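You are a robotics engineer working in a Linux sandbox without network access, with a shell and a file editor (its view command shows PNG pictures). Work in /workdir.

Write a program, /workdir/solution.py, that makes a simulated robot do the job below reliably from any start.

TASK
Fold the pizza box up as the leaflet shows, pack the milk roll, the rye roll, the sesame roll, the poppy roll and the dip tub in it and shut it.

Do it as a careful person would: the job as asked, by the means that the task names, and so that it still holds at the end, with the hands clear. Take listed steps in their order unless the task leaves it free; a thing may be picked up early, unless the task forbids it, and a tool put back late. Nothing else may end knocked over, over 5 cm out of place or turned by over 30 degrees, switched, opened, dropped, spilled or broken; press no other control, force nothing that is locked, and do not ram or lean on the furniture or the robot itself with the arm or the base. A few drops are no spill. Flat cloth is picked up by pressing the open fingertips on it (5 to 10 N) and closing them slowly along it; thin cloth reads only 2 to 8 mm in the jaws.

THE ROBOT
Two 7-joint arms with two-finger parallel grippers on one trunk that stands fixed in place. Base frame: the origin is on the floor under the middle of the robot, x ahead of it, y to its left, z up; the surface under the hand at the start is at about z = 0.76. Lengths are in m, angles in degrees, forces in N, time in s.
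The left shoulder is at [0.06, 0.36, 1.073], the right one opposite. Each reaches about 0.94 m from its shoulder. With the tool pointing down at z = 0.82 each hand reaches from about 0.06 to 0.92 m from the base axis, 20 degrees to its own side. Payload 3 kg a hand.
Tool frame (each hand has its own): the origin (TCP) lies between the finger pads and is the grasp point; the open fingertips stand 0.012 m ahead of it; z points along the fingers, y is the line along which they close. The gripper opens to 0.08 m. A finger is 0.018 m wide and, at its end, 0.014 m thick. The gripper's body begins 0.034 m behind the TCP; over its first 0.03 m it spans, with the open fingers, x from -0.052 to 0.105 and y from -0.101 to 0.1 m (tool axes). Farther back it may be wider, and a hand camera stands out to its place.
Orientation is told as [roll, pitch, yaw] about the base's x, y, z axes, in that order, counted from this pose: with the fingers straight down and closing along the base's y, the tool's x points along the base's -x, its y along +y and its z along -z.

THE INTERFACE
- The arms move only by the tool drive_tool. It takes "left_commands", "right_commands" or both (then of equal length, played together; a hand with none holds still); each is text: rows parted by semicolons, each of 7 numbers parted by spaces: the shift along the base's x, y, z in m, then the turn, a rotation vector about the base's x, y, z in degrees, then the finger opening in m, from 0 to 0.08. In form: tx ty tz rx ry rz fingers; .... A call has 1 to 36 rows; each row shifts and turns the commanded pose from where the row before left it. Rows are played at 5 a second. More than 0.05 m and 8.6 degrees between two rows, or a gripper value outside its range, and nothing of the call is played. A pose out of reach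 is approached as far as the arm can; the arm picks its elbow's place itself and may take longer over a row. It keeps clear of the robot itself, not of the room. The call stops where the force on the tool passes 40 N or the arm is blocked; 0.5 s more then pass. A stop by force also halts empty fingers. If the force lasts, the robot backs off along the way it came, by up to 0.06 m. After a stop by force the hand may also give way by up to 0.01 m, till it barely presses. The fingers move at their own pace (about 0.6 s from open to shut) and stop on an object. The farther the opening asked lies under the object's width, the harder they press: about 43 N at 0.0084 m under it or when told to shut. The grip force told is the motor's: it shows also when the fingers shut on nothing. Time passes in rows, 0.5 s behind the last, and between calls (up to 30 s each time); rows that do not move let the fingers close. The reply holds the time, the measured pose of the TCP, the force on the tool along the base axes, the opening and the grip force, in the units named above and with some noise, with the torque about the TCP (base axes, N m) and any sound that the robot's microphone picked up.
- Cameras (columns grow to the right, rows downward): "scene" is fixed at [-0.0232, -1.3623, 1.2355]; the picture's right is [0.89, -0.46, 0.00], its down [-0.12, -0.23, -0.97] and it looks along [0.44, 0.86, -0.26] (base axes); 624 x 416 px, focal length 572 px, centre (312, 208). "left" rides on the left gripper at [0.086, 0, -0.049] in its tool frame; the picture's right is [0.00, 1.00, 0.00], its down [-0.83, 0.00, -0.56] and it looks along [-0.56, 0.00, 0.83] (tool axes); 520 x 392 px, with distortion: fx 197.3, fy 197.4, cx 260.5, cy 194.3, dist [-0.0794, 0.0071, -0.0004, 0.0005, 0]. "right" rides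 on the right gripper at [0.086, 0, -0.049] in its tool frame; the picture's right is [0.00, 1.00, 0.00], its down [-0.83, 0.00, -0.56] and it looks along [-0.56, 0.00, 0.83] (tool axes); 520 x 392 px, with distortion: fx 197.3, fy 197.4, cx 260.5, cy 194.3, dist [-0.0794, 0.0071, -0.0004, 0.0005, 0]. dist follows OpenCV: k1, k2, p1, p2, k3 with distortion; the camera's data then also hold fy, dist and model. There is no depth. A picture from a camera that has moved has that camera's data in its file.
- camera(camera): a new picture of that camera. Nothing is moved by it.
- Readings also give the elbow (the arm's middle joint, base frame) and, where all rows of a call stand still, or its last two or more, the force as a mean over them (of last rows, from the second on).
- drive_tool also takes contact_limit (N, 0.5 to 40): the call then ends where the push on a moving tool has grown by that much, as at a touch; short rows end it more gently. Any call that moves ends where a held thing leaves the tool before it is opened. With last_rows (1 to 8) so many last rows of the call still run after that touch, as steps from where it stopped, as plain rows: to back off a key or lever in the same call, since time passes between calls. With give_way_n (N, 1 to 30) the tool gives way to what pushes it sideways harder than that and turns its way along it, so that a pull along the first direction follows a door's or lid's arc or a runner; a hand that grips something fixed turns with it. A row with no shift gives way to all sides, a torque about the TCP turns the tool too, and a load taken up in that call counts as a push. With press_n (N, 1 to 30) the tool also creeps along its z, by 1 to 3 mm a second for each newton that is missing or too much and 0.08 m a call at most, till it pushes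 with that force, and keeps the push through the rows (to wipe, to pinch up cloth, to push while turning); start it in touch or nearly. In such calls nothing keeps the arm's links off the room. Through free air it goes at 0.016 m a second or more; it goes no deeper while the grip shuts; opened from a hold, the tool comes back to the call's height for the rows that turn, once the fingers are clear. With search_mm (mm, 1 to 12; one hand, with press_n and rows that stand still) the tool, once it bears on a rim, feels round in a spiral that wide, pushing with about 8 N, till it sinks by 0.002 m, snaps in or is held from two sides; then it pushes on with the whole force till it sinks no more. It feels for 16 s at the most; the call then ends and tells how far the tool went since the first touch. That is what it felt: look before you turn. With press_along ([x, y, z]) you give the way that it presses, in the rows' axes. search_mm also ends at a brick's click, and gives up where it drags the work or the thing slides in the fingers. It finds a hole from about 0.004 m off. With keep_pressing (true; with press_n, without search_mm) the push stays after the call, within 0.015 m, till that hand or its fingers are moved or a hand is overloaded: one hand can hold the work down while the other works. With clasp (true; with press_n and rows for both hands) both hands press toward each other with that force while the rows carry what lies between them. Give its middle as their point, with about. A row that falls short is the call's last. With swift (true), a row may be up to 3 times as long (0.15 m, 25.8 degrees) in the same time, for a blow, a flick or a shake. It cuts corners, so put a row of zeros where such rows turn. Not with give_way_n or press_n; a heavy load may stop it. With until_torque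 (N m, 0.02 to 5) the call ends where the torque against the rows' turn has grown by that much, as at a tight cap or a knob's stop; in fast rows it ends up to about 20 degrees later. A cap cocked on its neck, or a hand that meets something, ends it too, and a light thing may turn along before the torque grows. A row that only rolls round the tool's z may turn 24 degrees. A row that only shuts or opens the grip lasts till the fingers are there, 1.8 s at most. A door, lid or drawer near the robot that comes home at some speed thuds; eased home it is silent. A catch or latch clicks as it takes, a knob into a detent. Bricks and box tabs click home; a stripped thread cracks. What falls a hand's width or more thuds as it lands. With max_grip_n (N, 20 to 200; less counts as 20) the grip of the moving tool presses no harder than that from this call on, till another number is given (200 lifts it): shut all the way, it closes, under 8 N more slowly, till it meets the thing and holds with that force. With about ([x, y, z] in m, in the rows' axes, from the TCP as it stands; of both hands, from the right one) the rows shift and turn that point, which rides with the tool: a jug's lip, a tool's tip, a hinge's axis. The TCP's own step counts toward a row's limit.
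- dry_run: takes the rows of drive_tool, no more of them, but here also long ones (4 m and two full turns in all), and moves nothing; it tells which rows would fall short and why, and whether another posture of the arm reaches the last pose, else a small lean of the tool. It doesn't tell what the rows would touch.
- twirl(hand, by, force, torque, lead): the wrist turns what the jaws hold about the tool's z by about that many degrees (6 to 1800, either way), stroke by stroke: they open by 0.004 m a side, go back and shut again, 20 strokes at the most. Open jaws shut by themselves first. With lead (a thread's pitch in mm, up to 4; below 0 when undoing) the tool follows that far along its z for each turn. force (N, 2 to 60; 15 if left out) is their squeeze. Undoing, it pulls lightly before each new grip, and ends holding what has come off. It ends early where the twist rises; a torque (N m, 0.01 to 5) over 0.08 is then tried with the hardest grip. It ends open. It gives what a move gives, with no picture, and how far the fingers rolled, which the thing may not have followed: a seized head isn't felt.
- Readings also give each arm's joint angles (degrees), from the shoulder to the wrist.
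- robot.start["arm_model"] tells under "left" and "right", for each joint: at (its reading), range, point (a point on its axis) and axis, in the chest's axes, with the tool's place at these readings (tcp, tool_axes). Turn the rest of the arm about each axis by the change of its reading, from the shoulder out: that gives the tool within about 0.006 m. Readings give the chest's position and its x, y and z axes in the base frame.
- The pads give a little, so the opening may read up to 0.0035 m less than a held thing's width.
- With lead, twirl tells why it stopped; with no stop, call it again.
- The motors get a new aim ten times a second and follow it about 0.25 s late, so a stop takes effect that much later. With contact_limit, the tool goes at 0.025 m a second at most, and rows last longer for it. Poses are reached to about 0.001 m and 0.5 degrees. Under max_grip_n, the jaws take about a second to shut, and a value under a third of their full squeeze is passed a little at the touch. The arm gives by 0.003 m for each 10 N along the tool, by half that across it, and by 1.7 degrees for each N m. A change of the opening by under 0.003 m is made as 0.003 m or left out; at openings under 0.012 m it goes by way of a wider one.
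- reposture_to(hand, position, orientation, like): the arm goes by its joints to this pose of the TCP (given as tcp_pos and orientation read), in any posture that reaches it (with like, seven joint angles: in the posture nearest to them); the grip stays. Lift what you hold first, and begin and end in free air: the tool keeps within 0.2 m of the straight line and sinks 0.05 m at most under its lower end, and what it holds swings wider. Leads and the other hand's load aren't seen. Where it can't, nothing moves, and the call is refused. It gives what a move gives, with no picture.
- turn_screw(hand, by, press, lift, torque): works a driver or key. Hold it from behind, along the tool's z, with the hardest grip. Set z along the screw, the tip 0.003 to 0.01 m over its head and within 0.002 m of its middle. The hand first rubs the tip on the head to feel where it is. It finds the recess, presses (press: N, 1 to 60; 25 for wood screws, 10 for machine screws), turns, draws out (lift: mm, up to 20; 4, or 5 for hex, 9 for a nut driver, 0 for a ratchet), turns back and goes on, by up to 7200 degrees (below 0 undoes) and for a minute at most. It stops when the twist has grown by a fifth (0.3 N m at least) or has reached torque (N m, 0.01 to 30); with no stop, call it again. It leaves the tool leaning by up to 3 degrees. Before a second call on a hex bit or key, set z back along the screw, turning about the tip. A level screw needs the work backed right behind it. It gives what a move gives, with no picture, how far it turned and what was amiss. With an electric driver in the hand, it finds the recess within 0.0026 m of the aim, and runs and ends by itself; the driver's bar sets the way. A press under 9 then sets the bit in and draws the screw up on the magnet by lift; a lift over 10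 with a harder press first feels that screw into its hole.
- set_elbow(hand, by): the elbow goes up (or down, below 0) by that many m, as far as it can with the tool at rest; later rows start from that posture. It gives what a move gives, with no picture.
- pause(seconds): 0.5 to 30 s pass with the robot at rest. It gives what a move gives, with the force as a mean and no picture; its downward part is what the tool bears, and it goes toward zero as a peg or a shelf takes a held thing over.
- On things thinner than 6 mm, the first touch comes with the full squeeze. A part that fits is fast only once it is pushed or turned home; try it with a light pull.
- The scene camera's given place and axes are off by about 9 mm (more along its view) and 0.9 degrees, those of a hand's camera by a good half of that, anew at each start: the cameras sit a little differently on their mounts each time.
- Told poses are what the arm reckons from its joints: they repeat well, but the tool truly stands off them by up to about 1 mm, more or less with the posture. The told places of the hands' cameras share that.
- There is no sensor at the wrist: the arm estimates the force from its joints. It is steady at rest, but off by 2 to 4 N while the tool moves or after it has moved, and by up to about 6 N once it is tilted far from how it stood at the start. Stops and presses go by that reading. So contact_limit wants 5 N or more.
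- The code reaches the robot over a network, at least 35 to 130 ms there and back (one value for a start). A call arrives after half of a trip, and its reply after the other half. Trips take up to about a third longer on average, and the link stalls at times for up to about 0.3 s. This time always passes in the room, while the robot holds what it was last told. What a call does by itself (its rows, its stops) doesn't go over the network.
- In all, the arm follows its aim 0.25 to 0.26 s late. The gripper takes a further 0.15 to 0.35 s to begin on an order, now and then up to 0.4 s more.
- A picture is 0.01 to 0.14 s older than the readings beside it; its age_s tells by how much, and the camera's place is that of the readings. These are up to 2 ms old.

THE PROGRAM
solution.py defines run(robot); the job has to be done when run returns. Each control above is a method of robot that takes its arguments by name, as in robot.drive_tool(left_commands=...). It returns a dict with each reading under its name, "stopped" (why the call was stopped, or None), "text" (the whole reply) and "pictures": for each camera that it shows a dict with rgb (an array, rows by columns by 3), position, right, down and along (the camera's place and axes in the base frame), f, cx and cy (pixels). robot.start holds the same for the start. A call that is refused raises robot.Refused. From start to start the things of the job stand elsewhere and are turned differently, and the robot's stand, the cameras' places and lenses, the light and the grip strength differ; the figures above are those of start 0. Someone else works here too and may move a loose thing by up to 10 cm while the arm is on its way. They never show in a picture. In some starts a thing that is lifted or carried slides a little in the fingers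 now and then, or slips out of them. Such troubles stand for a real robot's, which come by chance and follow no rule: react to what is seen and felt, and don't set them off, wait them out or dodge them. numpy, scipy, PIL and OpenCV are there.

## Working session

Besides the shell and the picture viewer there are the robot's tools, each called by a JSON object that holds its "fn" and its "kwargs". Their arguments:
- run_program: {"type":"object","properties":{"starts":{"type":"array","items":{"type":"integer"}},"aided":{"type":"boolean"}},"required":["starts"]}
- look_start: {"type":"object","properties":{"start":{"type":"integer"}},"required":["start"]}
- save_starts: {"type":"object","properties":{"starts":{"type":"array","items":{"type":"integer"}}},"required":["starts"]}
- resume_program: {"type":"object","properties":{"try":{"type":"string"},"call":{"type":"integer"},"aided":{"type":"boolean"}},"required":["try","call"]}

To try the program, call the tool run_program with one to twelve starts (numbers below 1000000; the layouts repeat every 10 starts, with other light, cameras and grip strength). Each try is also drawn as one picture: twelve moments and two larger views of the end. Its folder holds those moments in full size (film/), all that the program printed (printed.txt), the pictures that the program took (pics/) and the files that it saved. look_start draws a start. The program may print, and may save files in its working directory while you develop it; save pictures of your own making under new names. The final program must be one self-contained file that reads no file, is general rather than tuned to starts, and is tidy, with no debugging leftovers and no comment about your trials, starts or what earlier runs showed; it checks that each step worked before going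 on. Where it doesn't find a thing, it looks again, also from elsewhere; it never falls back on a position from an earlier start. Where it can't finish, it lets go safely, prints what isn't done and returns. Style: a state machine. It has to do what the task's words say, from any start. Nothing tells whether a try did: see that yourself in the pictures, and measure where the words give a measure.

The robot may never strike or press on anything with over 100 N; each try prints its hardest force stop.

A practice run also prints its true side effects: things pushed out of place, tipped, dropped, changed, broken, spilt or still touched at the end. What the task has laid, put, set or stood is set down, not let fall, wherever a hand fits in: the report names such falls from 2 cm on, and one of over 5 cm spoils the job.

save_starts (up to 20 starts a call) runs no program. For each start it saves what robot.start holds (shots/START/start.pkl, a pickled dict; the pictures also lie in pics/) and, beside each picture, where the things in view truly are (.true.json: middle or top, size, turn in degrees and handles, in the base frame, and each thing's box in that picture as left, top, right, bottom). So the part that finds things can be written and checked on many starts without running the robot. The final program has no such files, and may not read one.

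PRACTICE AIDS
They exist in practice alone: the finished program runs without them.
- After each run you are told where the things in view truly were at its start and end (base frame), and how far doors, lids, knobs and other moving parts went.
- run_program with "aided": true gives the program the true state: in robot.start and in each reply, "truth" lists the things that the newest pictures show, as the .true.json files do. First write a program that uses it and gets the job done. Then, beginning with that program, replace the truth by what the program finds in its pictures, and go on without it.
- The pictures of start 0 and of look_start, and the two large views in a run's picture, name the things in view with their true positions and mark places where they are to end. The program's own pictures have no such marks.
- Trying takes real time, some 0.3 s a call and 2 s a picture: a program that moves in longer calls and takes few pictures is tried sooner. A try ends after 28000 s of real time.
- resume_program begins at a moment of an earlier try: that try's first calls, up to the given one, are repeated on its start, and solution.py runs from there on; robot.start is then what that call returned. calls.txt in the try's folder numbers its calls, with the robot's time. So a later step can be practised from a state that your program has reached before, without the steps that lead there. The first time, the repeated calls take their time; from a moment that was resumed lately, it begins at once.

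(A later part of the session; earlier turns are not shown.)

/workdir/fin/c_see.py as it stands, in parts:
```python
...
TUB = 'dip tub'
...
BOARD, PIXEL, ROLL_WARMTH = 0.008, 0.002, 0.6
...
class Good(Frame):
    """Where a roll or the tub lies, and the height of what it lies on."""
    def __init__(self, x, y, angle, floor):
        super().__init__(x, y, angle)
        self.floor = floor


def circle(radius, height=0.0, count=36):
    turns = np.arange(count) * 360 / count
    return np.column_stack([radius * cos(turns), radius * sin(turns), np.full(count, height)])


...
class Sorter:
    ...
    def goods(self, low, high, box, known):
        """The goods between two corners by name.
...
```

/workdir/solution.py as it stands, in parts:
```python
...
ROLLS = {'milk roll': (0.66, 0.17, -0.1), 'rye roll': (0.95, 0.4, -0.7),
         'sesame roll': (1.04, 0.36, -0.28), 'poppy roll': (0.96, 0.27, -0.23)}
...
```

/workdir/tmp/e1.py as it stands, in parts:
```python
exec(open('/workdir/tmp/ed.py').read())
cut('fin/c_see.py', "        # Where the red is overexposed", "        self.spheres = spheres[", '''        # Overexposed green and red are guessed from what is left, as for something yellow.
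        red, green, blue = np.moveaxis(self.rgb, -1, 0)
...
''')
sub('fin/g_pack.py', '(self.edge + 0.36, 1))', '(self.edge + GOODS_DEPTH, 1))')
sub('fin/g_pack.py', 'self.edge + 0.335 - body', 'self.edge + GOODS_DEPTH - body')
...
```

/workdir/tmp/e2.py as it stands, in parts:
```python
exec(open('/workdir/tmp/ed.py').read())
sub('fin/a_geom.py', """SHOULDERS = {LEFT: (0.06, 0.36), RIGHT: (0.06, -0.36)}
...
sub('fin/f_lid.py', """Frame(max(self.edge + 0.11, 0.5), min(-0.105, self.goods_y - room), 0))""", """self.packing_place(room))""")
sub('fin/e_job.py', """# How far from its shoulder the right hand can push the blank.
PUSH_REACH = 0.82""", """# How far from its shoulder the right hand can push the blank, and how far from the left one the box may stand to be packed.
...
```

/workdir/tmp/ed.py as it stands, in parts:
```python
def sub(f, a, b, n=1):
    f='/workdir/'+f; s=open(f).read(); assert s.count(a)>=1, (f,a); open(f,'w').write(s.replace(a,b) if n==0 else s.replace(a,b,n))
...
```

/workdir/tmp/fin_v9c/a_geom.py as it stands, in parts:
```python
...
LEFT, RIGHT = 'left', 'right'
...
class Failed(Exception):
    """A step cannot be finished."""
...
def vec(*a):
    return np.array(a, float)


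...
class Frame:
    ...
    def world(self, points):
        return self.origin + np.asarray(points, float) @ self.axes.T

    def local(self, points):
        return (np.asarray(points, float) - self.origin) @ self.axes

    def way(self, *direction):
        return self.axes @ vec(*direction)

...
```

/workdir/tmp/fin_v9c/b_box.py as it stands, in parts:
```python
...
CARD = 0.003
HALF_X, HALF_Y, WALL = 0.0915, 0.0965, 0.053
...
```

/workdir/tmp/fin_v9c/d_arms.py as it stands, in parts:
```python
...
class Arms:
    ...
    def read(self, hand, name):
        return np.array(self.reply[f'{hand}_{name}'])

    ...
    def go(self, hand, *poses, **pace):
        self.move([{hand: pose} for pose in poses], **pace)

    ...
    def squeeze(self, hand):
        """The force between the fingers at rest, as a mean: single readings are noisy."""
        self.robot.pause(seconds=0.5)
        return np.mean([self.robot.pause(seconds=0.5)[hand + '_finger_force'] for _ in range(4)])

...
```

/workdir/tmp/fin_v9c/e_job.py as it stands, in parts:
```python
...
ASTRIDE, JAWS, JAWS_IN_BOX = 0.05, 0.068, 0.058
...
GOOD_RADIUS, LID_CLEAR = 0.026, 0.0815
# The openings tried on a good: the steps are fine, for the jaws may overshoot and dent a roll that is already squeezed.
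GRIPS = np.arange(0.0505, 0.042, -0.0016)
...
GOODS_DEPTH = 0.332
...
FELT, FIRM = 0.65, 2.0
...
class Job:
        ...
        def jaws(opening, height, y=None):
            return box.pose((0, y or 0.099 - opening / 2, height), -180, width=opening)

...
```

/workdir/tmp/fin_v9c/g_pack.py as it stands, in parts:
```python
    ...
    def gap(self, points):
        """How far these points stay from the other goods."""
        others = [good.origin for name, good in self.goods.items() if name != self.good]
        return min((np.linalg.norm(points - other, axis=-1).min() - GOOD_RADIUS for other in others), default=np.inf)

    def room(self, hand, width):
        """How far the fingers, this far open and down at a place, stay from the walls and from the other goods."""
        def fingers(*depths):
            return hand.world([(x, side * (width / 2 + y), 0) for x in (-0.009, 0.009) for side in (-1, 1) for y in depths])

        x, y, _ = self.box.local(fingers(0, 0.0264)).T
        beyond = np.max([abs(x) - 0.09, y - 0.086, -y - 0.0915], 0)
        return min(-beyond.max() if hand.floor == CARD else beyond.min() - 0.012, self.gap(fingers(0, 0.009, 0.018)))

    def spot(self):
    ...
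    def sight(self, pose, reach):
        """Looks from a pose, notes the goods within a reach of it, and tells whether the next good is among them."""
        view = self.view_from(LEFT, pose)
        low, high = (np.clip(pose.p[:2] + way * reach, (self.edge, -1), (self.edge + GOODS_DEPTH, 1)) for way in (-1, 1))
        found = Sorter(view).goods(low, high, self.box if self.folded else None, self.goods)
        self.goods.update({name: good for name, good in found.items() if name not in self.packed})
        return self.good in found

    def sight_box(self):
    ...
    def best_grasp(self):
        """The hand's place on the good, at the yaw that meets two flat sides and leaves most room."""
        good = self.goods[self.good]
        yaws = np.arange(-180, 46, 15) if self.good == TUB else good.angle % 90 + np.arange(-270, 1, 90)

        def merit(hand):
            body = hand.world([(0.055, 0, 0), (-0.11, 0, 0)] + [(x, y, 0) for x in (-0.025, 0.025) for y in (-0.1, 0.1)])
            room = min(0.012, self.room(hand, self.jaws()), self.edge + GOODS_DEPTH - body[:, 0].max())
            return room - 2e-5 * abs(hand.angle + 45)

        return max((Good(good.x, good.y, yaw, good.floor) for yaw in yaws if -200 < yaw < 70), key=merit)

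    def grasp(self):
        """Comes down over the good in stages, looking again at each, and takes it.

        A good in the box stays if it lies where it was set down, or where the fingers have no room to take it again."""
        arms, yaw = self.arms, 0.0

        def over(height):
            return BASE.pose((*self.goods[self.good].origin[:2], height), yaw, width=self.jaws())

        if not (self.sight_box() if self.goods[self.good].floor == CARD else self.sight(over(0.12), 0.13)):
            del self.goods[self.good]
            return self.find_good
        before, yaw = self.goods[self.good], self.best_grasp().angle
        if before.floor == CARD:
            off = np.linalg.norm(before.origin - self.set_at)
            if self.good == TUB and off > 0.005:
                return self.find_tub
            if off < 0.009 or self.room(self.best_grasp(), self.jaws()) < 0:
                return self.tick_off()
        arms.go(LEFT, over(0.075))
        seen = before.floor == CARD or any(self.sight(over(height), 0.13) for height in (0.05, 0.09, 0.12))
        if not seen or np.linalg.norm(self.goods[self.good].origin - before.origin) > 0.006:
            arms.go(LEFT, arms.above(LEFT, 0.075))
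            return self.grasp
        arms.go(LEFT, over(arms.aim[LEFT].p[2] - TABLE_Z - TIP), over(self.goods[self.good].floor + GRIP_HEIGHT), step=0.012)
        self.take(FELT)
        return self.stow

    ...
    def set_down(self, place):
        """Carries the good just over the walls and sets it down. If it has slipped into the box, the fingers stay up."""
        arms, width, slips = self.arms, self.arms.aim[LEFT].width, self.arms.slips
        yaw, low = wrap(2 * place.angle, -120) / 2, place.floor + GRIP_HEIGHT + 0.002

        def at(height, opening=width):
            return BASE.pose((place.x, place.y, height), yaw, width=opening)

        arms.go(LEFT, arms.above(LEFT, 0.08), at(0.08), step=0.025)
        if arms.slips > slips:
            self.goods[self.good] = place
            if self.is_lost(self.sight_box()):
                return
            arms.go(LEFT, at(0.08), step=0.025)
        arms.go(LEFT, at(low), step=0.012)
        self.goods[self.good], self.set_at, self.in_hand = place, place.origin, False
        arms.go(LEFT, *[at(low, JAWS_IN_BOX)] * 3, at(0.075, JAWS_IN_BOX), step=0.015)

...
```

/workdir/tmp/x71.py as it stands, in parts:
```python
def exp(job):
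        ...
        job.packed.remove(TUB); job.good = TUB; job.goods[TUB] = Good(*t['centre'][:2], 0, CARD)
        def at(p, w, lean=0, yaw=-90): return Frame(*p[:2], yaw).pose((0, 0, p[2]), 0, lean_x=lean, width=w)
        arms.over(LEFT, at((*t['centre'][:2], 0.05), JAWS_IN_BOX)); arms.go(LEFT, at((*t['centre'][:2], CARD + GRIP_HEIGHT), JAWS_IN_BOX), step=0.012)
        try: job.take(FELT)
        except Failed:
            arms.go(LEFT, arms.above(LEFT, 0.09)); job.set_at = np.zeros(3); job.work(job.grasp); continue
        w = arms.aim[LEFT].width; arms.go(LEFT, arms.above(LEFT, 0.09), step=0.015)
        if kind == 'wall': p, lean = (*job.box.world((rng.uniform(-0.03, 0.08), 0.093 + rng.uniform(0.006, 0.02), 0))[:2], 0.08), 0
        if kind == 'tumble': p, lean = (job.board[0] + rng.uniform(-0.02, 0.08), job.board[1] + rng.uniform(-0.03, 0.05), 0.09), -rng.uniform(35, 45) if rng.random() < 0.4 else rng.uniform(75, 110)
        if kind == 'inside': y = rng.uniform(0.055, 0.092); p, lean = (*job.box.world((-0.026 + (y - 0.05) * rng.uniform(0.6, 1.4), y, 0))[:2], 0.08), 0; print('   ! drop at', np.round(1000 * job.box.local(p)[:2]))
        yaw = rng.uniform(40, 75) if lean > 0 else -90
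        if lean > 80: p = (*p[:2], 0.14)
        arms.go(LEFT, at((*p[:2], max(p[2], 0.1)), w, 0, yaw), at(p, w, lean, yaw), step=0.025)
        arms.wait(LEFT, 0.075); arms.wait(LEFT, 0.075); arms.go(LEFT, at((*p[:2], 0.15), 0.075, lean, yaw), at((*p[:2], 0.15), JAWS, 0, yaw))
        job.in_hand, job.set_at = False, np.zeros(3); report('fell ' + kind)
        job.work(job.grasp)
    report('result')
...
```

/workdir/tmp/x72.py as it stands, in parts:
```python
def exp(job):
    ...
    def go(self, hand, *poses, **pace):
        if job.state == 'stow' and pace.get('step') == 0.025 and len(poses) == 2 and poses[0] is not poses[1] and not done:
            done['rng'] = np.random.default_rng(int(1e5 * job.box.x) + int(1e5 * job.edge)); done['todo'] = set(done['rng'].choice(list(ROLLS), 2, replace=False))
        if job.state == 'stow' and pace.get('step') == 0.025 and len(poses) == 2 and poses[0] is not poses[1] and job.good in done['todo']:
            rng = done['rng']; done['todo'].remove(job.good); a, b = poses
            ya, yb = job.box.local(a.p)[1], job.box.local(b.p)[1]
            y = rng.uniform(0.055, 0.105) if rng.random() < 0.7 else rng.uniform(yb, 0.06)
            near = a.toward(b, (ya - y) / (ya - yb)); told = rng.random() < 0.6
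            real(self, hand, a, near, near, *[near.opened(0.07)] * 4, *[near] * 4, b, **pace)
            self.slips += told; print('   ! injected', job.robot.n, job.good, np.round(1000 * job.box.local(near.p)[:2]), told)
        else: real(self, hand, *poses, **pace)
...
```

View /workdir/tmp/v.png

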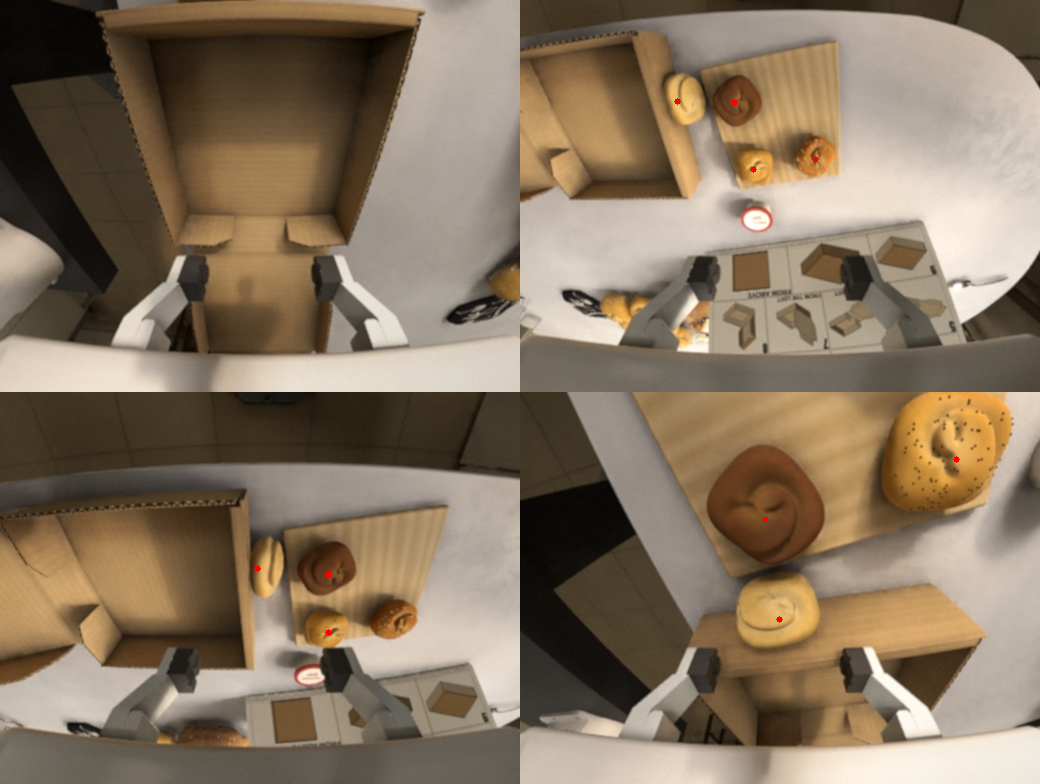

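```bash
cd /workdir; cp -r fin tmp/fin_v9c_bak 2>/dev/null; python - <<'E'
exec(open('/workdir/tmp/ed.py').read())
sub('fin/g_pack.py','''        self.goods.update({name: good for name, good in found.items() if name not in self.packed})
        return self.good in found
''','''        self.goods.update({name: self.off_the_wall(good) for name, good in found.items() if name not in self.packed})
        return self.good in found

    def off_the_wall(self, good):
        """A good that seems to reach into the front wall leans on it, and is square to it."""
        x, y, _ = self.box.local(good.origin)
        if not (self.folded and abs(x) < HALF_X and LEANING[0] < y < LEANING[1]):
            return good
        y, floor = (LEANING[0], CARD) if good.floor == CARD else (LEANING[1], BOARD)
        return Good(*self.box.world((x, y, 0))[:2], self.box.angle, floor)
''')
sub('fin/g_pack.py','''        """The hand's place on the good, at the yaw that meets two flat sides and leaves most room."""
        good = self.goods[self.good]
        yaws = np.arange(-180, 46, 15) if self.good == TUB else good.angle % 90 + np.arange(-270, 1, 90)

        def merit(hand):
            body = hand.world([(0.055, 0, 0), (-0.11, 0, 0)] + [(x, y, 0) for x in (-0.025, 0.025) for y in (-0.1, 0.1)])
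            room = min(0.012, self.room(hand, self.jaws()), self.edge + GOODS_DEPTH - body[:, 0].max())
            return room - 2e-5 * abs(hand.angle + 45)

        return max((Good(good.x, good.y, yaw, good.floor) for yaw in yaws if -200 < yaw < 70), key=merit)
''','''        """The hand's place on the good: across two flat sides with most room, or along the box's wall if that is in the way."""
        good = self.goods[self.good]
        yaws = np.arange(-180, 46, 15) if self.good == TUB else good.angle % 90 + np.arange(-270, 1, 90)

        def merit(hand):
            body = hand.world([(0.055, 0, 0), (-0.11, 0, 0)] + [(x, y, 0) for x in (-0.025, 0.025) for y in (-0.1, 0.1)])
            room = min(0.012, self.room(hand, self.jaws()), self.edge + GOODS_DEPTH - body[:, 0].max())
            return room - 2e-5 * abs(hand.angle + 45)

        best = max((Good(good.x, good.y, yaw, good.floor) for yaw in yaws if -200 < yaw < 70), key=merit)
        if good.floor != CARD and self.wall_room(best, JAWS) < 0:
            return Good(good.x, good.y, self.box.angle - 90, good.floor)
        return best
''')
sub('fin/g_pack.py','''    def room(self, hand, width):
        """How far the fingers, this far open and down at a place, stay from the walls and from the other goods."""
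        def fingers(*depths):
            return hand.world([(x, side * (width / 2 + y), 0) for x in (-0.009, 0.009) for side in (-1, 1) for y in depths])

        x, y, _ = self.box.local(fingers(0, 0.0264)).T
        beyond = np.max([abs(x) - 0.09, y - 0.086, -y - 0.0915], 0)
        return min(-beyond.max() if hand.floor == CARD else beyond.min() - 0.012, self.gap(fingers(0, 0.009, 0.018)))
''','''    def wall_room(self, hand, width):
        """How far the fingers, this far open and down at a place, stay from the box's walls."""
        x, y, _ = self.box.local(hand.fingers(width, 0, 0.0264)).T
        beyond = np.max([abs(x) - 0.09, y - 0.086, -y - 0.0915], 0)
        return -beyond.max() if hand.floor == CARD else beyond.min() - 0.012

    def room(self, hand, width):
        return min(self.wall_room(hand, width), self.gap(hand.fingers(width, 0, 0.009, 0.018)))
''')
sub('fin/c_see.py','''        self.floor = floor

''','''        self.floor = floor

    def fingers(self, width, *depths):
        """Points on two fingers that stand round this place at its angle, at these depths behind their pads."""
        return self.world([(x, side * (width / 2 + y), 0) for x in (-0.009, 0.009) for side in (-1, 1) for y in depths])

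''')
sub('fin/g_pack.py','''        arms.go(LEFT, over(0.075))
        seen =''','''        elif self.wall_room(self.best_grasp(), JAWS) < 0:
            raise Failed(f'the fingers have no room at the {self.good}')
        arms.go(LEFT, over(0.075))
        seen =''')
sub('fin/g_pack.py','''        if arms.slips > slips:
''','''        if arms.slips > slips or arms.squeeze(LEFT) < FELT / 2:
''')
sub('fin/e_job.py','''# The openings tried on a good''','''# How far from the box's middle a roll stands when it leans on the front wall from inside, and from outside.
LEANING = (0.071, 0.115)
# The openings tried on a good''')
E
python mk.py final; grep -n "def grasp" -A32 fin/g_pack.py; cat dev/dry.py | head -60
```

```text
85:    def grasp(self):
86-        """Comes down over the good in stages, looking again at each, and takes it.
87-
88-        A good in the box stays if it lies where it was set down, or where the fingers have no room to take it again."""
89-        arms, yaw = self.arms, 0.0
90-
91-        def over(height):
92-            return BASE.pose((*self.goods[self.good].origin[:2], height), yaw, width=self.jaws())
93-
94-        if not (self.sight_box() if self.goods[self.good].floor == CARD else self.sight(over(0.12), 0.13)):
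95-            del self.goods[self.good]
96-            return self.find_good
97-        before, yaw = self.goods[self.good], self.best_grasp().angle
98-        if before.floor == CARD:
99-            off = np.linalg.norm(before.origin - self.set_at)
100-            if self.good == TUB and off > 0.005:
101-                return self.find_tub
102-            if off < 0.009 or self.room(self.best_grasp(), self.jaws()) < 0:
103-                return self.tick_off()
104-        elif self.wall_room(self.best_grasp(), JAWS) < 0:
105-            raise Failed(f'the fingers have no room at the {self.good}')
106-        arms.go(LEFT, over(0.075))
107-        seen = before.floor == CARD or any(self.sight(over(height), 0.13) for height in (0.05, 0.09, 0.12))
108-        if not seen or np.linalg.norm(self.goods[self.good].origin - before.origin) > 0.006:
109-            arms.go(LEFT, arms.above(LEFT, 0.075))
110-            return self.grasp
111-        arms.go(LEFT, over(arms.aim[LEFT].p[2] - TABLE_Z - TIP), over(self.goods[self.good].floor + GRIP_HEIGHT), step=0.012)
112-        self.take(FELT)
113-        return self.stow
114-
115-    def take(self, force):
116-        """Shuts the fingers a little farther each time, till they feel the good with this force."""
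117-        for width in GRIPS:
"""Kinematic dry run of the job on the layouts."""
import sys, glob, io, contextlib; sys.path.insert(0, '/workdir/dev')
import fake, kin, pickle
exec(''.join(open(f).read() for f in sorted(glob.glob('/workdir/fin/*.py'))))
LAY = [(.604,-.255,2,.4,.03),(.627,-.153,-15,.4,.11),(.549,-.22,23,.35,.085),(.608,-.288,9,.4,.062),(.563,-.32,16,.4,-.012),(.717,-.247,4,.5,.09),(.552,-.187,-30,.35,.14),(.586,-.151,9.3,.4,.129),(.614,-.148,5,.4,.132),(.676,-.15,15,.5,.117)]
class V:
    rgb = None
    def sample(s, *a): return np.ones((1, 11, 3))
    def project(s, p): return np.zeros((11, 2))
class Dry(Job):
    def view(self, hand): return V()
    def locate(self, views): pass
    def calibrate(self, hand, views): self.mounts[hand][0] = 1e-9
class F(fake.Fake):
    def reply(s, text=''): return fake.Fake.reply(s, 'click')
exec(open('/workdir/dev/dry_stubs.py').read())
import os
exec(os.environ.get('SET', ''))
for i in map(int, sys.argv[1]):
    x, y, th, edge, item_y = LAY[i]; s = pickle.load(open(f'/workdir/shots/{i}/start.pkl', 'rb'))
    r = F(edge, {h: s[h + '_joint angles'] for h in HANDS}); r.trace = os.environ.get('TRACE', ''); r.verbose = len(sys.argv) > 2; job = Dry(r); state = job.survey; print('== layout', i)
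    again = [a.split('>') for a in os.environ.get('AGAIN', '').split()]
    while state:
        name = state.__name__; state = state(); o = io.StringIO()
        if again and name == again[0][0]: state = getattr(job, again.pop(0)[1]); job.recover(); print('again', state.__name__)
        with contextlib.redirect_stdout(o): r.report(name)
        if len(sys.argv) > 2 or not o.getvalue().strip().endswith('|'): print(o.getvalue().strip())
    print('time', r.t)
```

```bash
cd /workdir; python - <<'E'
exec(open('/workdir/tmp/ed.py').read())
sub('fin/g_pack.py','''        best = max((Good(good.x, good.y, yaw, good.floor) for yaw in yaws if -200 < yaw < 70), key=merit)
        if good.floor != CARD and self.wall_room(best, JAWS) < 0:
            return Good(good.x, good.y, self.box.angle - 90, good.floor)
        return best
''','''        across_sides, along_walls = (max((Good(good.x, good.y, yaw, good.floor) for yaw in choice if -200 < yaw < 70), key=merit)
                                     for choice in (yaws, self.box.angle + vec(-90, 0)))
        return along_walls if good.floor != CARD and self.wall_room(across_sides, JAWS) < 0 else across_sides
''')
s=open('tmp/x72.py').read()
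s=s.replace("list(ROLLS), 2, replace","list(ROLLS), 3, replace").replace("rng.uniform(0.055, 0.105) if rng.random() < 0.7","rng.uniform(0.082, 0.104) if rng.random() < 0.75").replace("rng.random() < 0.6","rng.random() < 0.4")
open('tmp/x73.py','w').write(s)
E
grep -n "^def vec" -A3 fin/a_geom.py; python dev/dry.py 0123456789 2>&1 | tail -30; python mk.py STOP=raise_lid RETRY=1 VERBOSE=0 EXP=x73
```

```text
29:def vec(*a):
30-    return np.array(a, float)
31-
32-
time 824.7000000000303
== layout 4
inner_wall   | gap=-4(hand/hand inner_wall+46)
lock_tabs    | gap=7(hand/hand look+8<lock_tabs+23)
time 825.1000000000304
== layout 5
inner_wall   | gap=-4(hand/hand inner_wall+46)
lock_tabs    | gap=7(hand/hand look+8<lock_tabs+23)
flap         | ml=8(j4 flap+13)
time 808.500000000027
== layout 6
inner_wall   | gap=-4(hand/hand inner_wall+46)
lock_tabs    | gap=7(hand/hand look+8<lock_tabs+23)
flap         | ml=8(j4 flap+13)
time 828.100000000031
== layout 7
inner_wall   | gap=-4(hand/hand inner_wall+46)
lock_tabs    | gap=7(hand/hand look+8<lock_tabs+23)
flap         | ml=8(j4 flap+13)
time 824.3000000000302
== layout 8
inner_wall   | gap=-4(hand/hand inner_wall+46)
lock_tabs    | gap=7(hand/hand look+8<lock_tabs+23)
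flap         | ml=8(j4 flap+13)
time 809.300000000027
== layout 9
inner_wall   | gap=-4(hand/hand inner_wall+46)
lock_tabs    | gap=7(hand/hand look+8<lock_tabs+23)
flap         | ml=8(j4 flap+13)
time 824.9000000000304
```

{"fn": "run_program", "kwargs": {"starts": [3040,3041,3042,3043,3044,3045,3046,3047,3048,3049], "aided": true}}

```text
start 3040: the program ran to its end; ended at 1026 s after 621 calls; force stops 0; side effects: knot roll was dropped, not set down; picture: runs/156_start3040/film.png
truly, at the start (base frame, m): pizza box middle [0.604, -0.254, 0.761], turned -178.0 degrees; milk roll middle [0.475, 0.113, 0.782], turned -80.0 degrees; pizza box inside top [0.604, -0.256, 0.763], turned -178.0 degrees; rye roll middle [0.489, 0.03, 0.781], turned -55.0 degrees; sesame roll middle [0.56, 0.127, 0.781], turned -30.0 degrees; poppy roll middle [0.574, 0.044, 0.781], turned -5.0 degrees; dip tub middle [0.669, 0.04, 0.773], turned -88.0 degrees; bread board middle [0.525, 0.078, 0.764], turned -80.0 degrees; pizza box right side middle [0.486, -0.258, 0.761], turned to 0.0 degrees (shut 90.0, open 0.0); pizza box right front ear middle [0.482, -0.136, 0.761], turned to -0.0 degrees (shut 90.0, open 0.0); pizza box front wall middle [0.6, -0.131, 0.761], turned to -0.0 degrees (shut 90.0, open 0.0); pizza box right back ear middle [0.49, -0.381, 0.761], turned to 0.0 degrees (shut 90.0, open 0.0); pizza box wall top middle [0.599, -0.101, 0.761], turned to -0.0 degrees (shut 90.0, open 0.0); pizza box inner wall middle [0.598, -0.072, 0.761], turned to -0.0 degrees (shut 90.0, open 0.0); pizza box back wall middle [0.608, -0.378, 0.761], turned to -0.0 degrees (shut 90.0, open 0.0); pizza box leaflet middle [0.829, 0.158, 0.893], turned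 -79.0 degrees
truly, at the end (base frame, m): pizza box middle [0.514, -0.143, 0.761], turned -180.0 degrees; milk roll middle [0.459, -0.175, 0.776], turned 23.0 degrees; pizza box inside top [0.514, -0.145, 0.763], turned -180.0 degrees; rye roll middle [0.541, -0.2, 0.776], turned 89.0 degrees; sesame roll middle [0.57, -0.116, 0.776], turned -8.0 degrees; poppy roll middle [0.555, -0.01, 0.776], turned 1.0 degrees; dip tub middle [0.669, 0.04, 0.773], turned -88.0 degrees; pizza box lid flap middle [0.514, -0.466, 0.87], turned to 49.2 degrees (shut 90.0, open 0.0); pizza box wall top middle [0.514, -0.05, 0.815], turned to 89.5 degrees (shut 90.0, open 0.0); pizza box lid middle [0.514, -0.374, 0.816], turned to -1.5 degrees (shut 90.0, open 0.0); pizza box right lid wing middle [0.427, -0.37, 0.837], turned to 91.8 degrees (shut 90.0, open 0.0); pizza box left lid wing middle [0.6, -0.37, 0.837], turned to 91.9 degrees (shut 90.0, open 0.0); pizza box inner wall middle [0.514, -0.054, 0.788], turned to 89.7 degrees (shut 90.0, open 0.0); pizza box left side middle [0.605, -0.143, 0.788], turned to 90.0 degrees (shut 90.0, open 0.0); pizza box right side middle [0.422, -0.144, 0.788], turned to 89.8 degrees (shut 90.0, open 0.0); pizza box front wall middle [0.514, -0.047, 0.788], turned to 89.5 degrees (shut 90.0, open 0.0)
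truly, parts that move: pizza box right side turns from 90 (shut) to 0 (open) degrees: 0 at the start, 0 to 155.3 on the way, 89.8 at the end; pizza box right front ear turns from 90 (shut) to 0 (open) degrees: -0 at the start, -52.5 to 161.9 on the way, 89.6 at the end; pizza box front wall turns from 90 (shut) to 0 (open) degrees: -0 at the start, -0.5 to 90.5 on the way, 89.5 at the end; pizza box right back ear turns from 90 (shut) to 0 (open) degrees: 0 at the start, -60.1 to 163.1 on the way, 86.6 at the end; pizza box wall top turns from 90 (shut) to 0 (open) degrees: -0 at the start, -0 to 97.2 on the way, 89.5 at the end; pizza box inner wall turns from 90 (shut) to 0 (open) degrees: -0 at the start, -0 to 109.7 on the way, 89.7 at the end; pizza box back wall turns from 90 (shut) to 0 (open) degrees: -0 at the start, -0.1 to 24.9 on the way, 23 at the end; pizza box left side turns from 90 (shut) to 0 (open) degrees: 0 at the start, -0.1 to 156.5 on the way, 90 at the end
   ! injected 310 milk roll [-47.  87.] False
   ! stayed behind 317 milk roll
find_good: the milk roll is not seen
   ! injected 388 rye roll [ 1. 88.] True
   ! stayed behind 390 rye roll
   ! injected 505 poppy roll [30. 93.] True
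   moved poppy roll [ 42. 135.] -0.011 hand z 0.125
Not done: packing the poppy roll, packing the dip tub, shutting the box
   ! end 621 3 milk [-55 -32  16]/170 rye  [ 27 -57  16]/170 sesa [57 26 16]/0 popp [ 42 133  16]/151 dip  [156 182  13]/0

start 3041: the program ran to its end; ended at 1079 s after 618 calls; force stops 0; side effects: none; picture: runs/156_start3041/film.png
truly, at the start (base frame, m): pizza box middle [0.627, -0.153, 0.761], turned 165.0 degrees; milk roll middle [0.487, 0.222, 0.782], turned -90.0 degrees; pizza box inside top [0.627, -0.155, 0.763], turned 165.0 degrees; rye roll middle [0.487, 0.138, 0.781], turned -65.0 degrees; sesame roll middle [0.573, 0.222, 0.781], turned -40.0 degrees; poppy roll middle [0.573, 0.138, 0.781], turned -15.0 degrees; dip tub middle [0.671, 0.11, 0.773], turned -81.0 degrees; bread board middle [0.53, 0.18, 0.764], turned -90.0 degrees; pizza box leaflet middle [0.83, 0.26, 0.893], turned -75.0 degrees; pizza box back wall middle [0.596, -0.273, 0.761], turned to -0.0 degrees (shut 90.0, open 0.0); pizza box left back ear middle [0.711, -0.302, 0.761], turned to 0.0 degrees (shut 90.0, open 0.0); pizza box right back ear middle [0.482, -0.242, 0.761], turned to 0.0 degrees (shut 90.0, open 0.0); pizza box lid middle [0.567, -0.387, 0.761], turned to 0.0 degrees (shut 90.0, open 0.0); pizza box left side middle [0.741, -0.183, 0.761], turned to 0.0 degrees (shut 90.0, open 0.0); pizza box right side middle [0.513, -0.124, 0.761], turned to 0.0 degrees (shut 90.0, open 0.0); pizza box left lid wing middle [0.67, -0.417, 0.761], turned to 0.0 degrees (shut 90.0, open 0.0)
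truly, at the end (base frame, m): pizza box wall top middle [0.514, -0.01, 0.815], turned to 88.8 degrees (shut 90.0, open 0.0); pizza box lid middle [0.515, -0.111, 0.813], turned to 93.1 degrees (shut 90.0, open 0.0); pizza box lid flap middle [0.514, -0.019, 0.79], turned to 86.7 degrees (shut 90.0, open 0.0); pizza box inner wall middle [0.514, -0.014, 0.789], turned to 90.4 degrees (shut 90.0, open 0.0); pizza box front wall middle [0.514, -0.007, 0.788], turned to 89.5 degrees (shut 90.0, open 0.0); pizza box right lid wing middle [0.429, -0.108, 0.792], turned to 91.9 degrees (shut 90.0, open 0.0); pizza box right side middle [0.423, -0.105, 0.788], turned to 89.6 degrees (shut 90.0, open 0.0); pizza box left lid wing middle [0.601, -0.107, 0.792], turned to 91.9 degrees (shut 90.0, open 0.0); pizza box left side middle [0.607, -0.103, 0.788], turned to 90.0 degrees (shut 90.0, open 0.0); pizza box back wall middle [0.516, -0.202, 0.788], turned to 87.7 degrees (shut 90.0, open 0.0); bread board middle [0.53, 0.18, 0.764], turned -90.0 degrees
truly, parts that move: pizza box back wall turns from 90 (shut) to 0 (open) degrees: -0 at the start, -1 to 90.5 on the way, 87.7 at the end; pizza box left back ear turns from 90 (shut) to 0 (open) degrees: 0 at the start, -55.1 to 162.2 on the way, 89.5 at the end; pizza box right back ear turns from 90 (shut) to 0 (open) degrees: 0 at the start, -60.2 to 160.3 on the way, 89.5 at the end; pizza box lid turns from 90 (shut) to 0 (open) degrees: 0 at the start, -2.1 to 93.1 on the way, 93.1 at the end; pizza box left side turns from 90 (shut) to 0 (open) degrees: 0 at the start, -0.1 to 156.3 on the way, 90 at the end; pizza box right side turns from 90 (shut) to 0 (open) degrees: 0 at the start, 0 to 155.5 on the way, 89.6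 at the end; pizza box left lid wing turns from 90 (shut) to 0 (open) degrees: 0 at the start, 0 to 172 on the way, 91.9 at the end; pizza box right lid wing turns from 90 (shut) to 0 (open) degrees: 0 at the start, 0 to 172 on the way, 91.9 at the end
   ! injected 351 rye roll [  2. 104.] False
   moved rye roll [-39. 222.] -0.007 hand z 0.125
   ! injected 440 sesame roll [57. 99.] False
   moved sesame roll [  6. 124.] -0.006 hand z 0.125
   ! injected 523 poppy roll [ 27. 101.] True
   moved poppy roll [ 29. 157.] -0.007 hand z 0.125
   ! end 589 5 milk [-51 -30  17]/0 rye  [ 28 -55  16]/170 sesa [54 26 16]/170 popp [ 1 -1 15]/170 dip  [-25  49  16]/0

start 3042: the program ran to its end; ended at 893 s after 480 calls; force stops 0; side effects: knot roll was dropped, not set down; picture: runs/156_start3042/film.png
truly, at the start (base frame, m): pizza box middle [0.549, -0.22, 0.761], turned -157.0 degrees; milk roll middle [0.437, 0.172, 0.782], turned -90.0 degrees; pizza box inside top [0.55, -0.221, 0.763], turned -157.0 degrees; rye roll middle [0.437, 0.088, 0.781], turned -65.0 degrees; sesame roll middle [0.523, 0.172, 0.781], turned -40.0 degrees; poppy roll middle [0.523, 0.088, 0.781], turned -15.0 degrees; dip tub middle [0.62, 0.086, 0.773], turned -82.0 degrees; pizza box leaflet middle [0.78, 0.21, 0.893], turned -75.0 degrees; pizza box left side middle [0.658, -0.173, 0.761], turned to 0.0 degrees (shut 90.0, open 0.0); pizza box left back ear middle [0.706, -0.286, 0.761], turned to 0.0 degrees (shut 90.0, open 0.0); pizza box back wall middle [0.598, -0.333, 0.761], turned to -0.0 degrees (shut 90.0, open 0.0); pizza box left front ear middle [0.609, -0.061, 0.761], turned to -0.0 degrees (shut 90.0, open 0.0); pizza box left lid wing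 middle [0.745, -0.402, 0.761], turned to 0.0 degrees (shut 90.0, open 0.0); pizza box front wall middle [0.501, -0.107, 0.761], turned to -0.0 degrees (shut 90.0, open 0.0); pizza box lid middle [0.644, -0.442, 0.761], turned to 0.0 degrees (shut 90.0, open 0.0); pizza box right side middle [0.441, -0.266, 0.761], turned to 0.0 degrees (shut 90.0, open 0.0)
truly, at the end (base frame, m): pizza box middle [0.499, -0.106, 0.761], turned 180.0 degrees; milk roll middle [0.443, -0.048, 0.777], turned -26.0 degrees; pizza box inside top [0.499, -0.108, 0.763], turned 180.0 degrees; rye roll middle [0.436, -0.046, 0.801], turned 11.0 degrees; sesame roll middle [0.523, 0.172, 0.781], turned -40.0 degrees; poppy roll middle [0.523, 0.088, 0.781], turned -15.0 degrees; dip tub middle [0.62, 0.086, 0.773], turned -82.0 degrees; pizza box lid flap middle [0.498, -0.429, 0.871], turned to 49.4 degrees (shut 90.0, open 0.0); pizza box wall top middle [0.499, -0.013, 0.815], turned to 88.5 degrees (shut 90.0, open 0.0); pizza box lid middle [0.498, -0.337, 0.816], turned to -1.9 degrees (shut 90.0, open 0.0); pizza box left lid wing middle [0.585, -0.333, 0.837], turned to 91.7 degrees (shut 90.0, open 0.0); pizza box right lid wing middle [0.412, -0.332, 0.837], turned to 91.9 degrees (shut 90.0, open 0.0); pizza box inner wall middle [0.499, -0.017, 0.789], turned to 90.7 degrees (shut 90.0, open 0.0); pizza box left side middle [0.591, -0.107, 0.788], turned to 89.7 degrees (shut 90.0, open 0.0); pizza box right side middle [0.407, -0.106, 0.788], turned to 89.6 degrees (shut 90.0, open 0.0); pizza box front wall middle [0.499, -0.01, 0.788], turned to 89.5 degrees (shut 90.0, open 0.0)
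truly, parts that move: pizza box left side turns from 90 (shut) to 0 (open) degrees: 0 at the start, -0.1 to 156.5 on the way, 89.7 at the end; pizza box left back ear turns from 90 (shut) to 0 (open) degrees: 0 at the start, -55.2 to 162 on the way, 85.4 at the end; pizza box back wall turns from 90 (shut) to 0 (open) degrees: -0 at the start, -0.1 to 24.4 on the way, 23.4 at the end; pizza box left front ear turns from 90 (shut) to 0 (open) degrees: -0 at the start, -63.8 to 162.2 on the way, 89.6 at the end; pizza box left lid wing turns from 90 (shut) to 0 (open) degrees: 0 at the start, 0 to 172 on the way, 91.7 at the end; pizza box front wall turns from 90 (shut) to 0 (open) degrees: -0 at the start, -0.5 to 90.5 on the way, 89.5 at the end; pizza box lid turns from 90 (shut) to 0 (open) degrees: 0 at the start, -1.9 to 6.4 on the way, -1.9 at the end; pizza box right side turns from 90 (shut) to 0 (open) degrees: 0 at the start, 0 to 155.3 on the way, 89.6 at the end
   ! injected 325 milk roll [-57.  59.] False
   ! stayed behind 332 milk roll
   ! injected 363 rye roll [-59.  89.] False
   moved rye roll [-9. 90.] 0.023 hand z 0.125
   moved rye roll [-7. 27.] 0.023 hand z 0.125
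   moved rye roll [-7. 27.] 0.023 hand z 0.125
   moved rye roll [-6. 27.] 0.023 hand z 0.125
find_good: the rye roll is not seen
find_good: the rye roll is not seen
   moved rye roll [-7. 27.] 0.023 hand z 0.125
find_good: the rye roll is not seen
find_good: the rye roll is not seen
Not done: packing the rye roll, packing the sesame roll, packing the poppy roll, packing the dip tub, shutting the box
   ! end 480 1 milk [-56  57  17]/0 rye  [-63  59  41]/169 sesa [ 23 278  21]/0 popp [ 23 194  21]/0 dip  [120 192  13]/0

start 3043: the program ran to its end; ended at 788 s after 409 calls; force stops 0; side effects: knot roll was dropped, not set down; picture: runs/156_start3043/film.png
truly, at the start (base frame, m): pizza box middle [0.608, -0.288, 0.761], turned -171.0 degrees; milk roll middle [0.47, 0.145, 0.782], turned -77.0 degrees; pizza box inside top [0.608, -0.29, 0.763], turned -171.0 degrees; rye roll middle [0.488, 0.063, 0.781], turned -52.0 degrees; sesame roll middle [0.554, 0.164, 0.781], turned -27.0 degrees; poppy roll middle [0.572, 0.082, 0.781], turned -2.0 degrees; dip tub middle [0.671, 0.062, 0.773], turned -99.0 degrees; pizza box leaflet middle [0.83, 0.16, 0.893], turned -75.0 degrees; pizza box right side middle [0.491, -0.307, 0.761], turned to 0.0 degrees (shut 90.0, open 0.0); bread board middle [0.521, 0.114, 0.764], turned -77.0 degrees; pizza box right front ear middle [0.472, -0.186, 0.761], turned to -0.0 degrees (shut 90.0, open 0.0); pizza box front wall middle [0.588, -0.166, 0.761], turned to -0.0 degrees (shut 90.0, open 0.0); pizza box wall top middle [0.583, -0.137, 0.761], turned to -0.0 degrees (shut 90.0, open 0.0); pizza box right back ear middle [0.511, -0.428, 0.761], turned to 0.0 degrees (shut 90.0, open 0.0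); pizza box inner wall middle [0.579, -0.108, 0.761], turned to -0.0 degrees (shut 90.0, open 0.0); pizza box back wall middle [0.628, -0.41, 0.761], turned to -0.0 degrees (shut 90.0, open 0.0)
truly, at the end (base frame, m): pizza box middle [0.511, -0.113, 0.761], turned -180.0 degrees; milk roll middle [0.467, 0.011, 0.779], turned 19.0 degrees; pizza box inside top [0.511, -0.114, 0.763], turned -180.0 degrees; rye roll middle [0.49, 0.066, 0.781], turned -53.0 degrees; sesame roll middle [0.554, 0.164, 0.781], turned -27.0 degrees; poppy roll middle [0.572, 0.082, 0.781], turned -2.0 degrees; dip tub middle [0.671, 0.062, 0.773], turned -99.0 degrees; pizza box lid flap middle [0.513, -0.435, 0.872], turned to 49.2 degrees (shut 90.0, open 0.0); pizza box wall top middle [0.51, -0.019, 0.815], turned to 88.9 degrees (shut 90.0, open 0.0); pizza box lid middle [0.512, -0.343, 0.817], turned to -1.7 degrees (shut 90.0, open 0.0); pizza box right lid wing middle [0.426, -0.339, 0.838], turned to 92.0 degrees (shut 90.0, open 0.0); pizza box left side middle [0.602, -0.112, 0.788], turned to 90.1 degrees (shut 90.0, open 0.0); pizza box left lid wing middle [0.598, -0.338, 0.838], turned to 91.8 degrees (shut 90.0, open 0.0); pizza box right side middle [0.419, -0.113, 0.788], turned to 89.8 degrees (shut 90.0, open 0.0); pizza box inner wall middle [0.51, -0.023, 0.789], turned to 90.3 degrees (shut 90.0, open 0.0); pizza box front wall middle [0.51, -0.016, 0.788], turned to 89.5 degrees (shut 90.0, open 0.0)
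truly, parts that move: pizza box right side turns from 90 (shut) to 0 (open) degrees: 0 at the start, 0 to 155.3 on the way, 89.8 at the end; pizza box right front ear turns from 90 (shut) to 0 (open) degrees: -0 at the start, -52.6 to 161.7 on the way, 89.6 at the end; pizza box front wall turns from 90 (shut) to 0 (open) degrees: -0 at the start, -0.1 to 90.5 on the way, 89.5 at the end; pizza box wall top turns from 90 (shut) to 0 (open) degrees: -0 at the start, -0 to 97.9 on the way, 88.9 at the end; pizza box right back ear turns from 90 (shut) to 0 (open) degrees: 0 at the start, -59.9 to 163.7 on the way, 84.5 at the end; pizza box inner wall turns from 90 (shut) to 0 (open) degrees: -0 at the start, -0 to 108.7 on the way, 90.3 at the end; pizza box back wall turns from 90 (shut) to 0 (open) degrees: -0 at the start, -0.1 to 24.5 on the way, 23.5 at the end; pizza box left side turns from 90 (shut) to 0 (open) degrees: 0 at the start, -0.1 to 156.4 on the way, 90.1 at the end
   ! injected 317 milk roll [-47.  99.] False
   moved milk roll [ 11. 154.] -0.008 hand z 0.125
Not done: packing the milk roll, packing the rye roll, packing the sesame roll, packing the poppy roll, packing the dip tub, shutting the box
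   ! end 409 0 milk [-43 123  19]/149 rye  [-19 178  21]/0 sesa [ 45 276  21]/0 popp [ 63 194  21]/0 dip  [162 174  13]/0

start 3044: the program ran to its end; ended at 803 s after 444 calls; force stops 0; side effects: knot roll was dropped, not set down; picture: runs/156_start3044/film.png
truly, at the start (base frame, m): pizza box middle [0.563, -0.32, 0.761], turned -164.0 degrees; milk roll middle [0.487, 0.072, 0.782], turned -90.0 degrees; pizza box inside top [0.564, -0.322, 0.763], turned -164.0 degrees; rye roll middle [0.487, -0.012, 0.781], turned -65.0 degrees; sesame roll middle [0.573, 0.072, 0.781], turned -40.0 degrees; poppy roll middle [0.573, -0.012, 0.781], turned -15.0 degrees; dip tub middle [0.666, -0.012, 0.773], turned -77.0 degrees; pizza box right side middle [0.449, -0.352, 0.761], turned to 0.0 degrees (shut 90.0, open 0.0); pizza box right back ear middle [0.482, -0.47, 0.761], turned to 0.0 degrees (shut 90.0, open 0.0); pizza box right front ear middle [0.417, -0.234, 0.761], turned to -0.0 degrees (shut 90.0, open 0.0); pizza box back wall middle [0.596, -0.439, 0.761], turned to -0.0 degrees (shut 90.0, open 0.0); pizza box front wall middle [0.53, -0.201, 0.761], turned to -0.0 degrees (shut 90.0, open 0.0); pizza box wall top middle [0.522, -0.173, 0.761], turned to -0.0 degrees (shut 90.0, open 0.0); bread board middle [0.53, 0.03, 0.764], turned -90.0 degrees; pizza box inner wall middle [0.514, -0.144, 0.761], turned to 0.0 degrees (shut 90.0, open 0.0); pizza box right lid wing middle [0.525, -0.585, 0.761], turned to 0.0 degrees (shut 90.0, open 0.0)
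truly, at the end (base frame, m): pizza box middle [0.509, -0.189, 0.761], turned 180.0 degrees; milk roll middle [0.485, -0.063, 0.776], turned 26.0 degrees; pizza box inside top [0.509, -0.191, 0.763], turned 180.0 degrees; rye roll middle [0.493, -0.001, 0.781], turned -49.0 degrees; sesame roll middle [0.573, 0.072, 0.781], turned -40.0 degrees; poppy roll middle [0.573, -0.012, 0.781], turned -15.0 degrees; dip tub middle [0.666, -0.012, 0.773], turned -77.0 degrees; pizza box lid flap middle [0.508, -0.511, 0.871], turned to 49.4 degrees (shut 90.0, open 0.0); pizza box wall top middle [0.51, -0.095, 0.815], turned to 88.2 degrees (shut 90.0, open 0.0); pizza box lid middle [0.508, -0.419, 0.816], turned to -1.5 degrees (shut 90.0, open 0.0); pizza box left lid wing middle [0.595, -0.415, 0.837], turned to 91.7 degrees (shut 90.0, open 0.0); pizza box right lid wing middle [0.422, -0.414, 0.837], turned to 92.0 degrees (shut 90.0, open 0.0); pizza box inner wall middle [0.51, -0.099, 0.789], turned to 91.1 degrees (shut 90.0, open 0.0); pizza box left side middle [0.601, -0.189, 0.788], turned to 90.3 degrees (shut 90.0, open 0.0); pizza box right side middle [0.418, -0.188, 0.788], turned to 89.7 degrees (shut 90.0, open 0.0); pizza box front wall middle [0.51, -0.092, 0.788], turned to 89.5 degrees (shut 90.0, open 0.0)
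truly, parts that move: pizza box right side turns from 90 (shut) to 0 (open) degrees: 0 at the start, 0 to 155.5 on the way, 89.7 at the end; pizza box right back ear turns from 90 (shut) to 0 (open) degrees: 0 at the start, -60.5 to 162.9 on the way, 85.9 at the end; pizza box right front ear turns from 90 (shut) to 0 (open) degrees: -0 at the start, -52.8 to 163.9 on the way, 89.6 at the end; pizza box back wall turns from 90 (shut) to 0 (open) degrees: -0 at the start, -2.3 to 24.7 on the way, 23.2 at the end; pizza box front wall turns from 90 (shut) to 0 (open) degrees: -0 at the start, -0.2 to 90.5 on the way, 89.5 at the end; pizza box wall top turns from 90 (shut) to 0 (open) degrees: -0 at the start, -0 to 97.2 on the way, 88.2 at the end; pizza box inner wall turns from 90 (shut) to 0 (open) degrees: 0 at the start, 0 to 115.9 on the way, 91.1 at the end; pizza box right lid wing turns from 90 (shut) to 0 (open) degrees: 0 at the start, 0 to 172 on the way, 92 at the end
   ! injected 323 milk roll [-40. 104.] False
   moved milk roll [ 30. 155.] -0.008 hand z 0.125
Not done: packing the milk roll, packing the rye roll, packing the sesame roll, packing the poppy roll, packing the dip tub, shutting the box
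   ! end 444 0 milk [-25 125  16]/160 rye  [-18 187  21]/0 sesa [ 61 261  21]/0 popp [ 62 177  21]/0 dip  [155 178  13]/0

start 3045: the program ran to its end; ended at 1034 s after 595 calls; force stops 0; side effects: none; picture: runs/156_start3045/film.png
truly, at the start (base frame, m): pizza box middle [0.717, -0.247, 0.761], turned -176.0 degrees; milk roll middle [0.582, 0.175, 0.782], turned -87.0 degrees; pizza box inside top [0.717, -0.248, 0.763], turned -176.0 degrees; rye roll middle [0.587, 0.092, 0.781], turned -62.0 degrees; sesame roll middle [0.668, 0.18, 0.781], turned -37.0 degrees; poppy roll middle [0.672, 0.096, 0.781], turned -12.0 degrees; dip tub middle [0.775, 0.09, 0.773], turned -90.0 degrees; pizza box right side middle [0.599, -0.256, 0.761], turned to 0.0 degrees (shut 90.0, open 0.0); pizza box right back ear middle [0.608, -0.378, 0.761], turned to 0.0 degrees (shut 90.0, open 0.0); pizza box right front ear middle [0.59, -0.133, 0.761], turned to -0.0 degrees (shut 90.0, open 0.0); pizza box back wall middle [0.726, -0.37, 0.761], turned to -0.0 degrees (shut 90.0, open 0.0); bread board middle [0.627, 0.136, 0.764], turned -87.0 degrees; pizza box right lid wing middle [0.627, -0.499, 0.761], turned to 0.0 degrees (shut 90.0, open 0.0); pizza box front wall middle [0.707, -0.124, 0.761], turned to -0.0 degrees (shut 90.0, open 0.0); pizza box leaflet middle [0.93, 0.21, 0.893], turned -75.0 degrees; pizza box wall top middle [0.705, -0.094, 0.761], turned to -0.0 degrees (shut 90.0, open 0.0)
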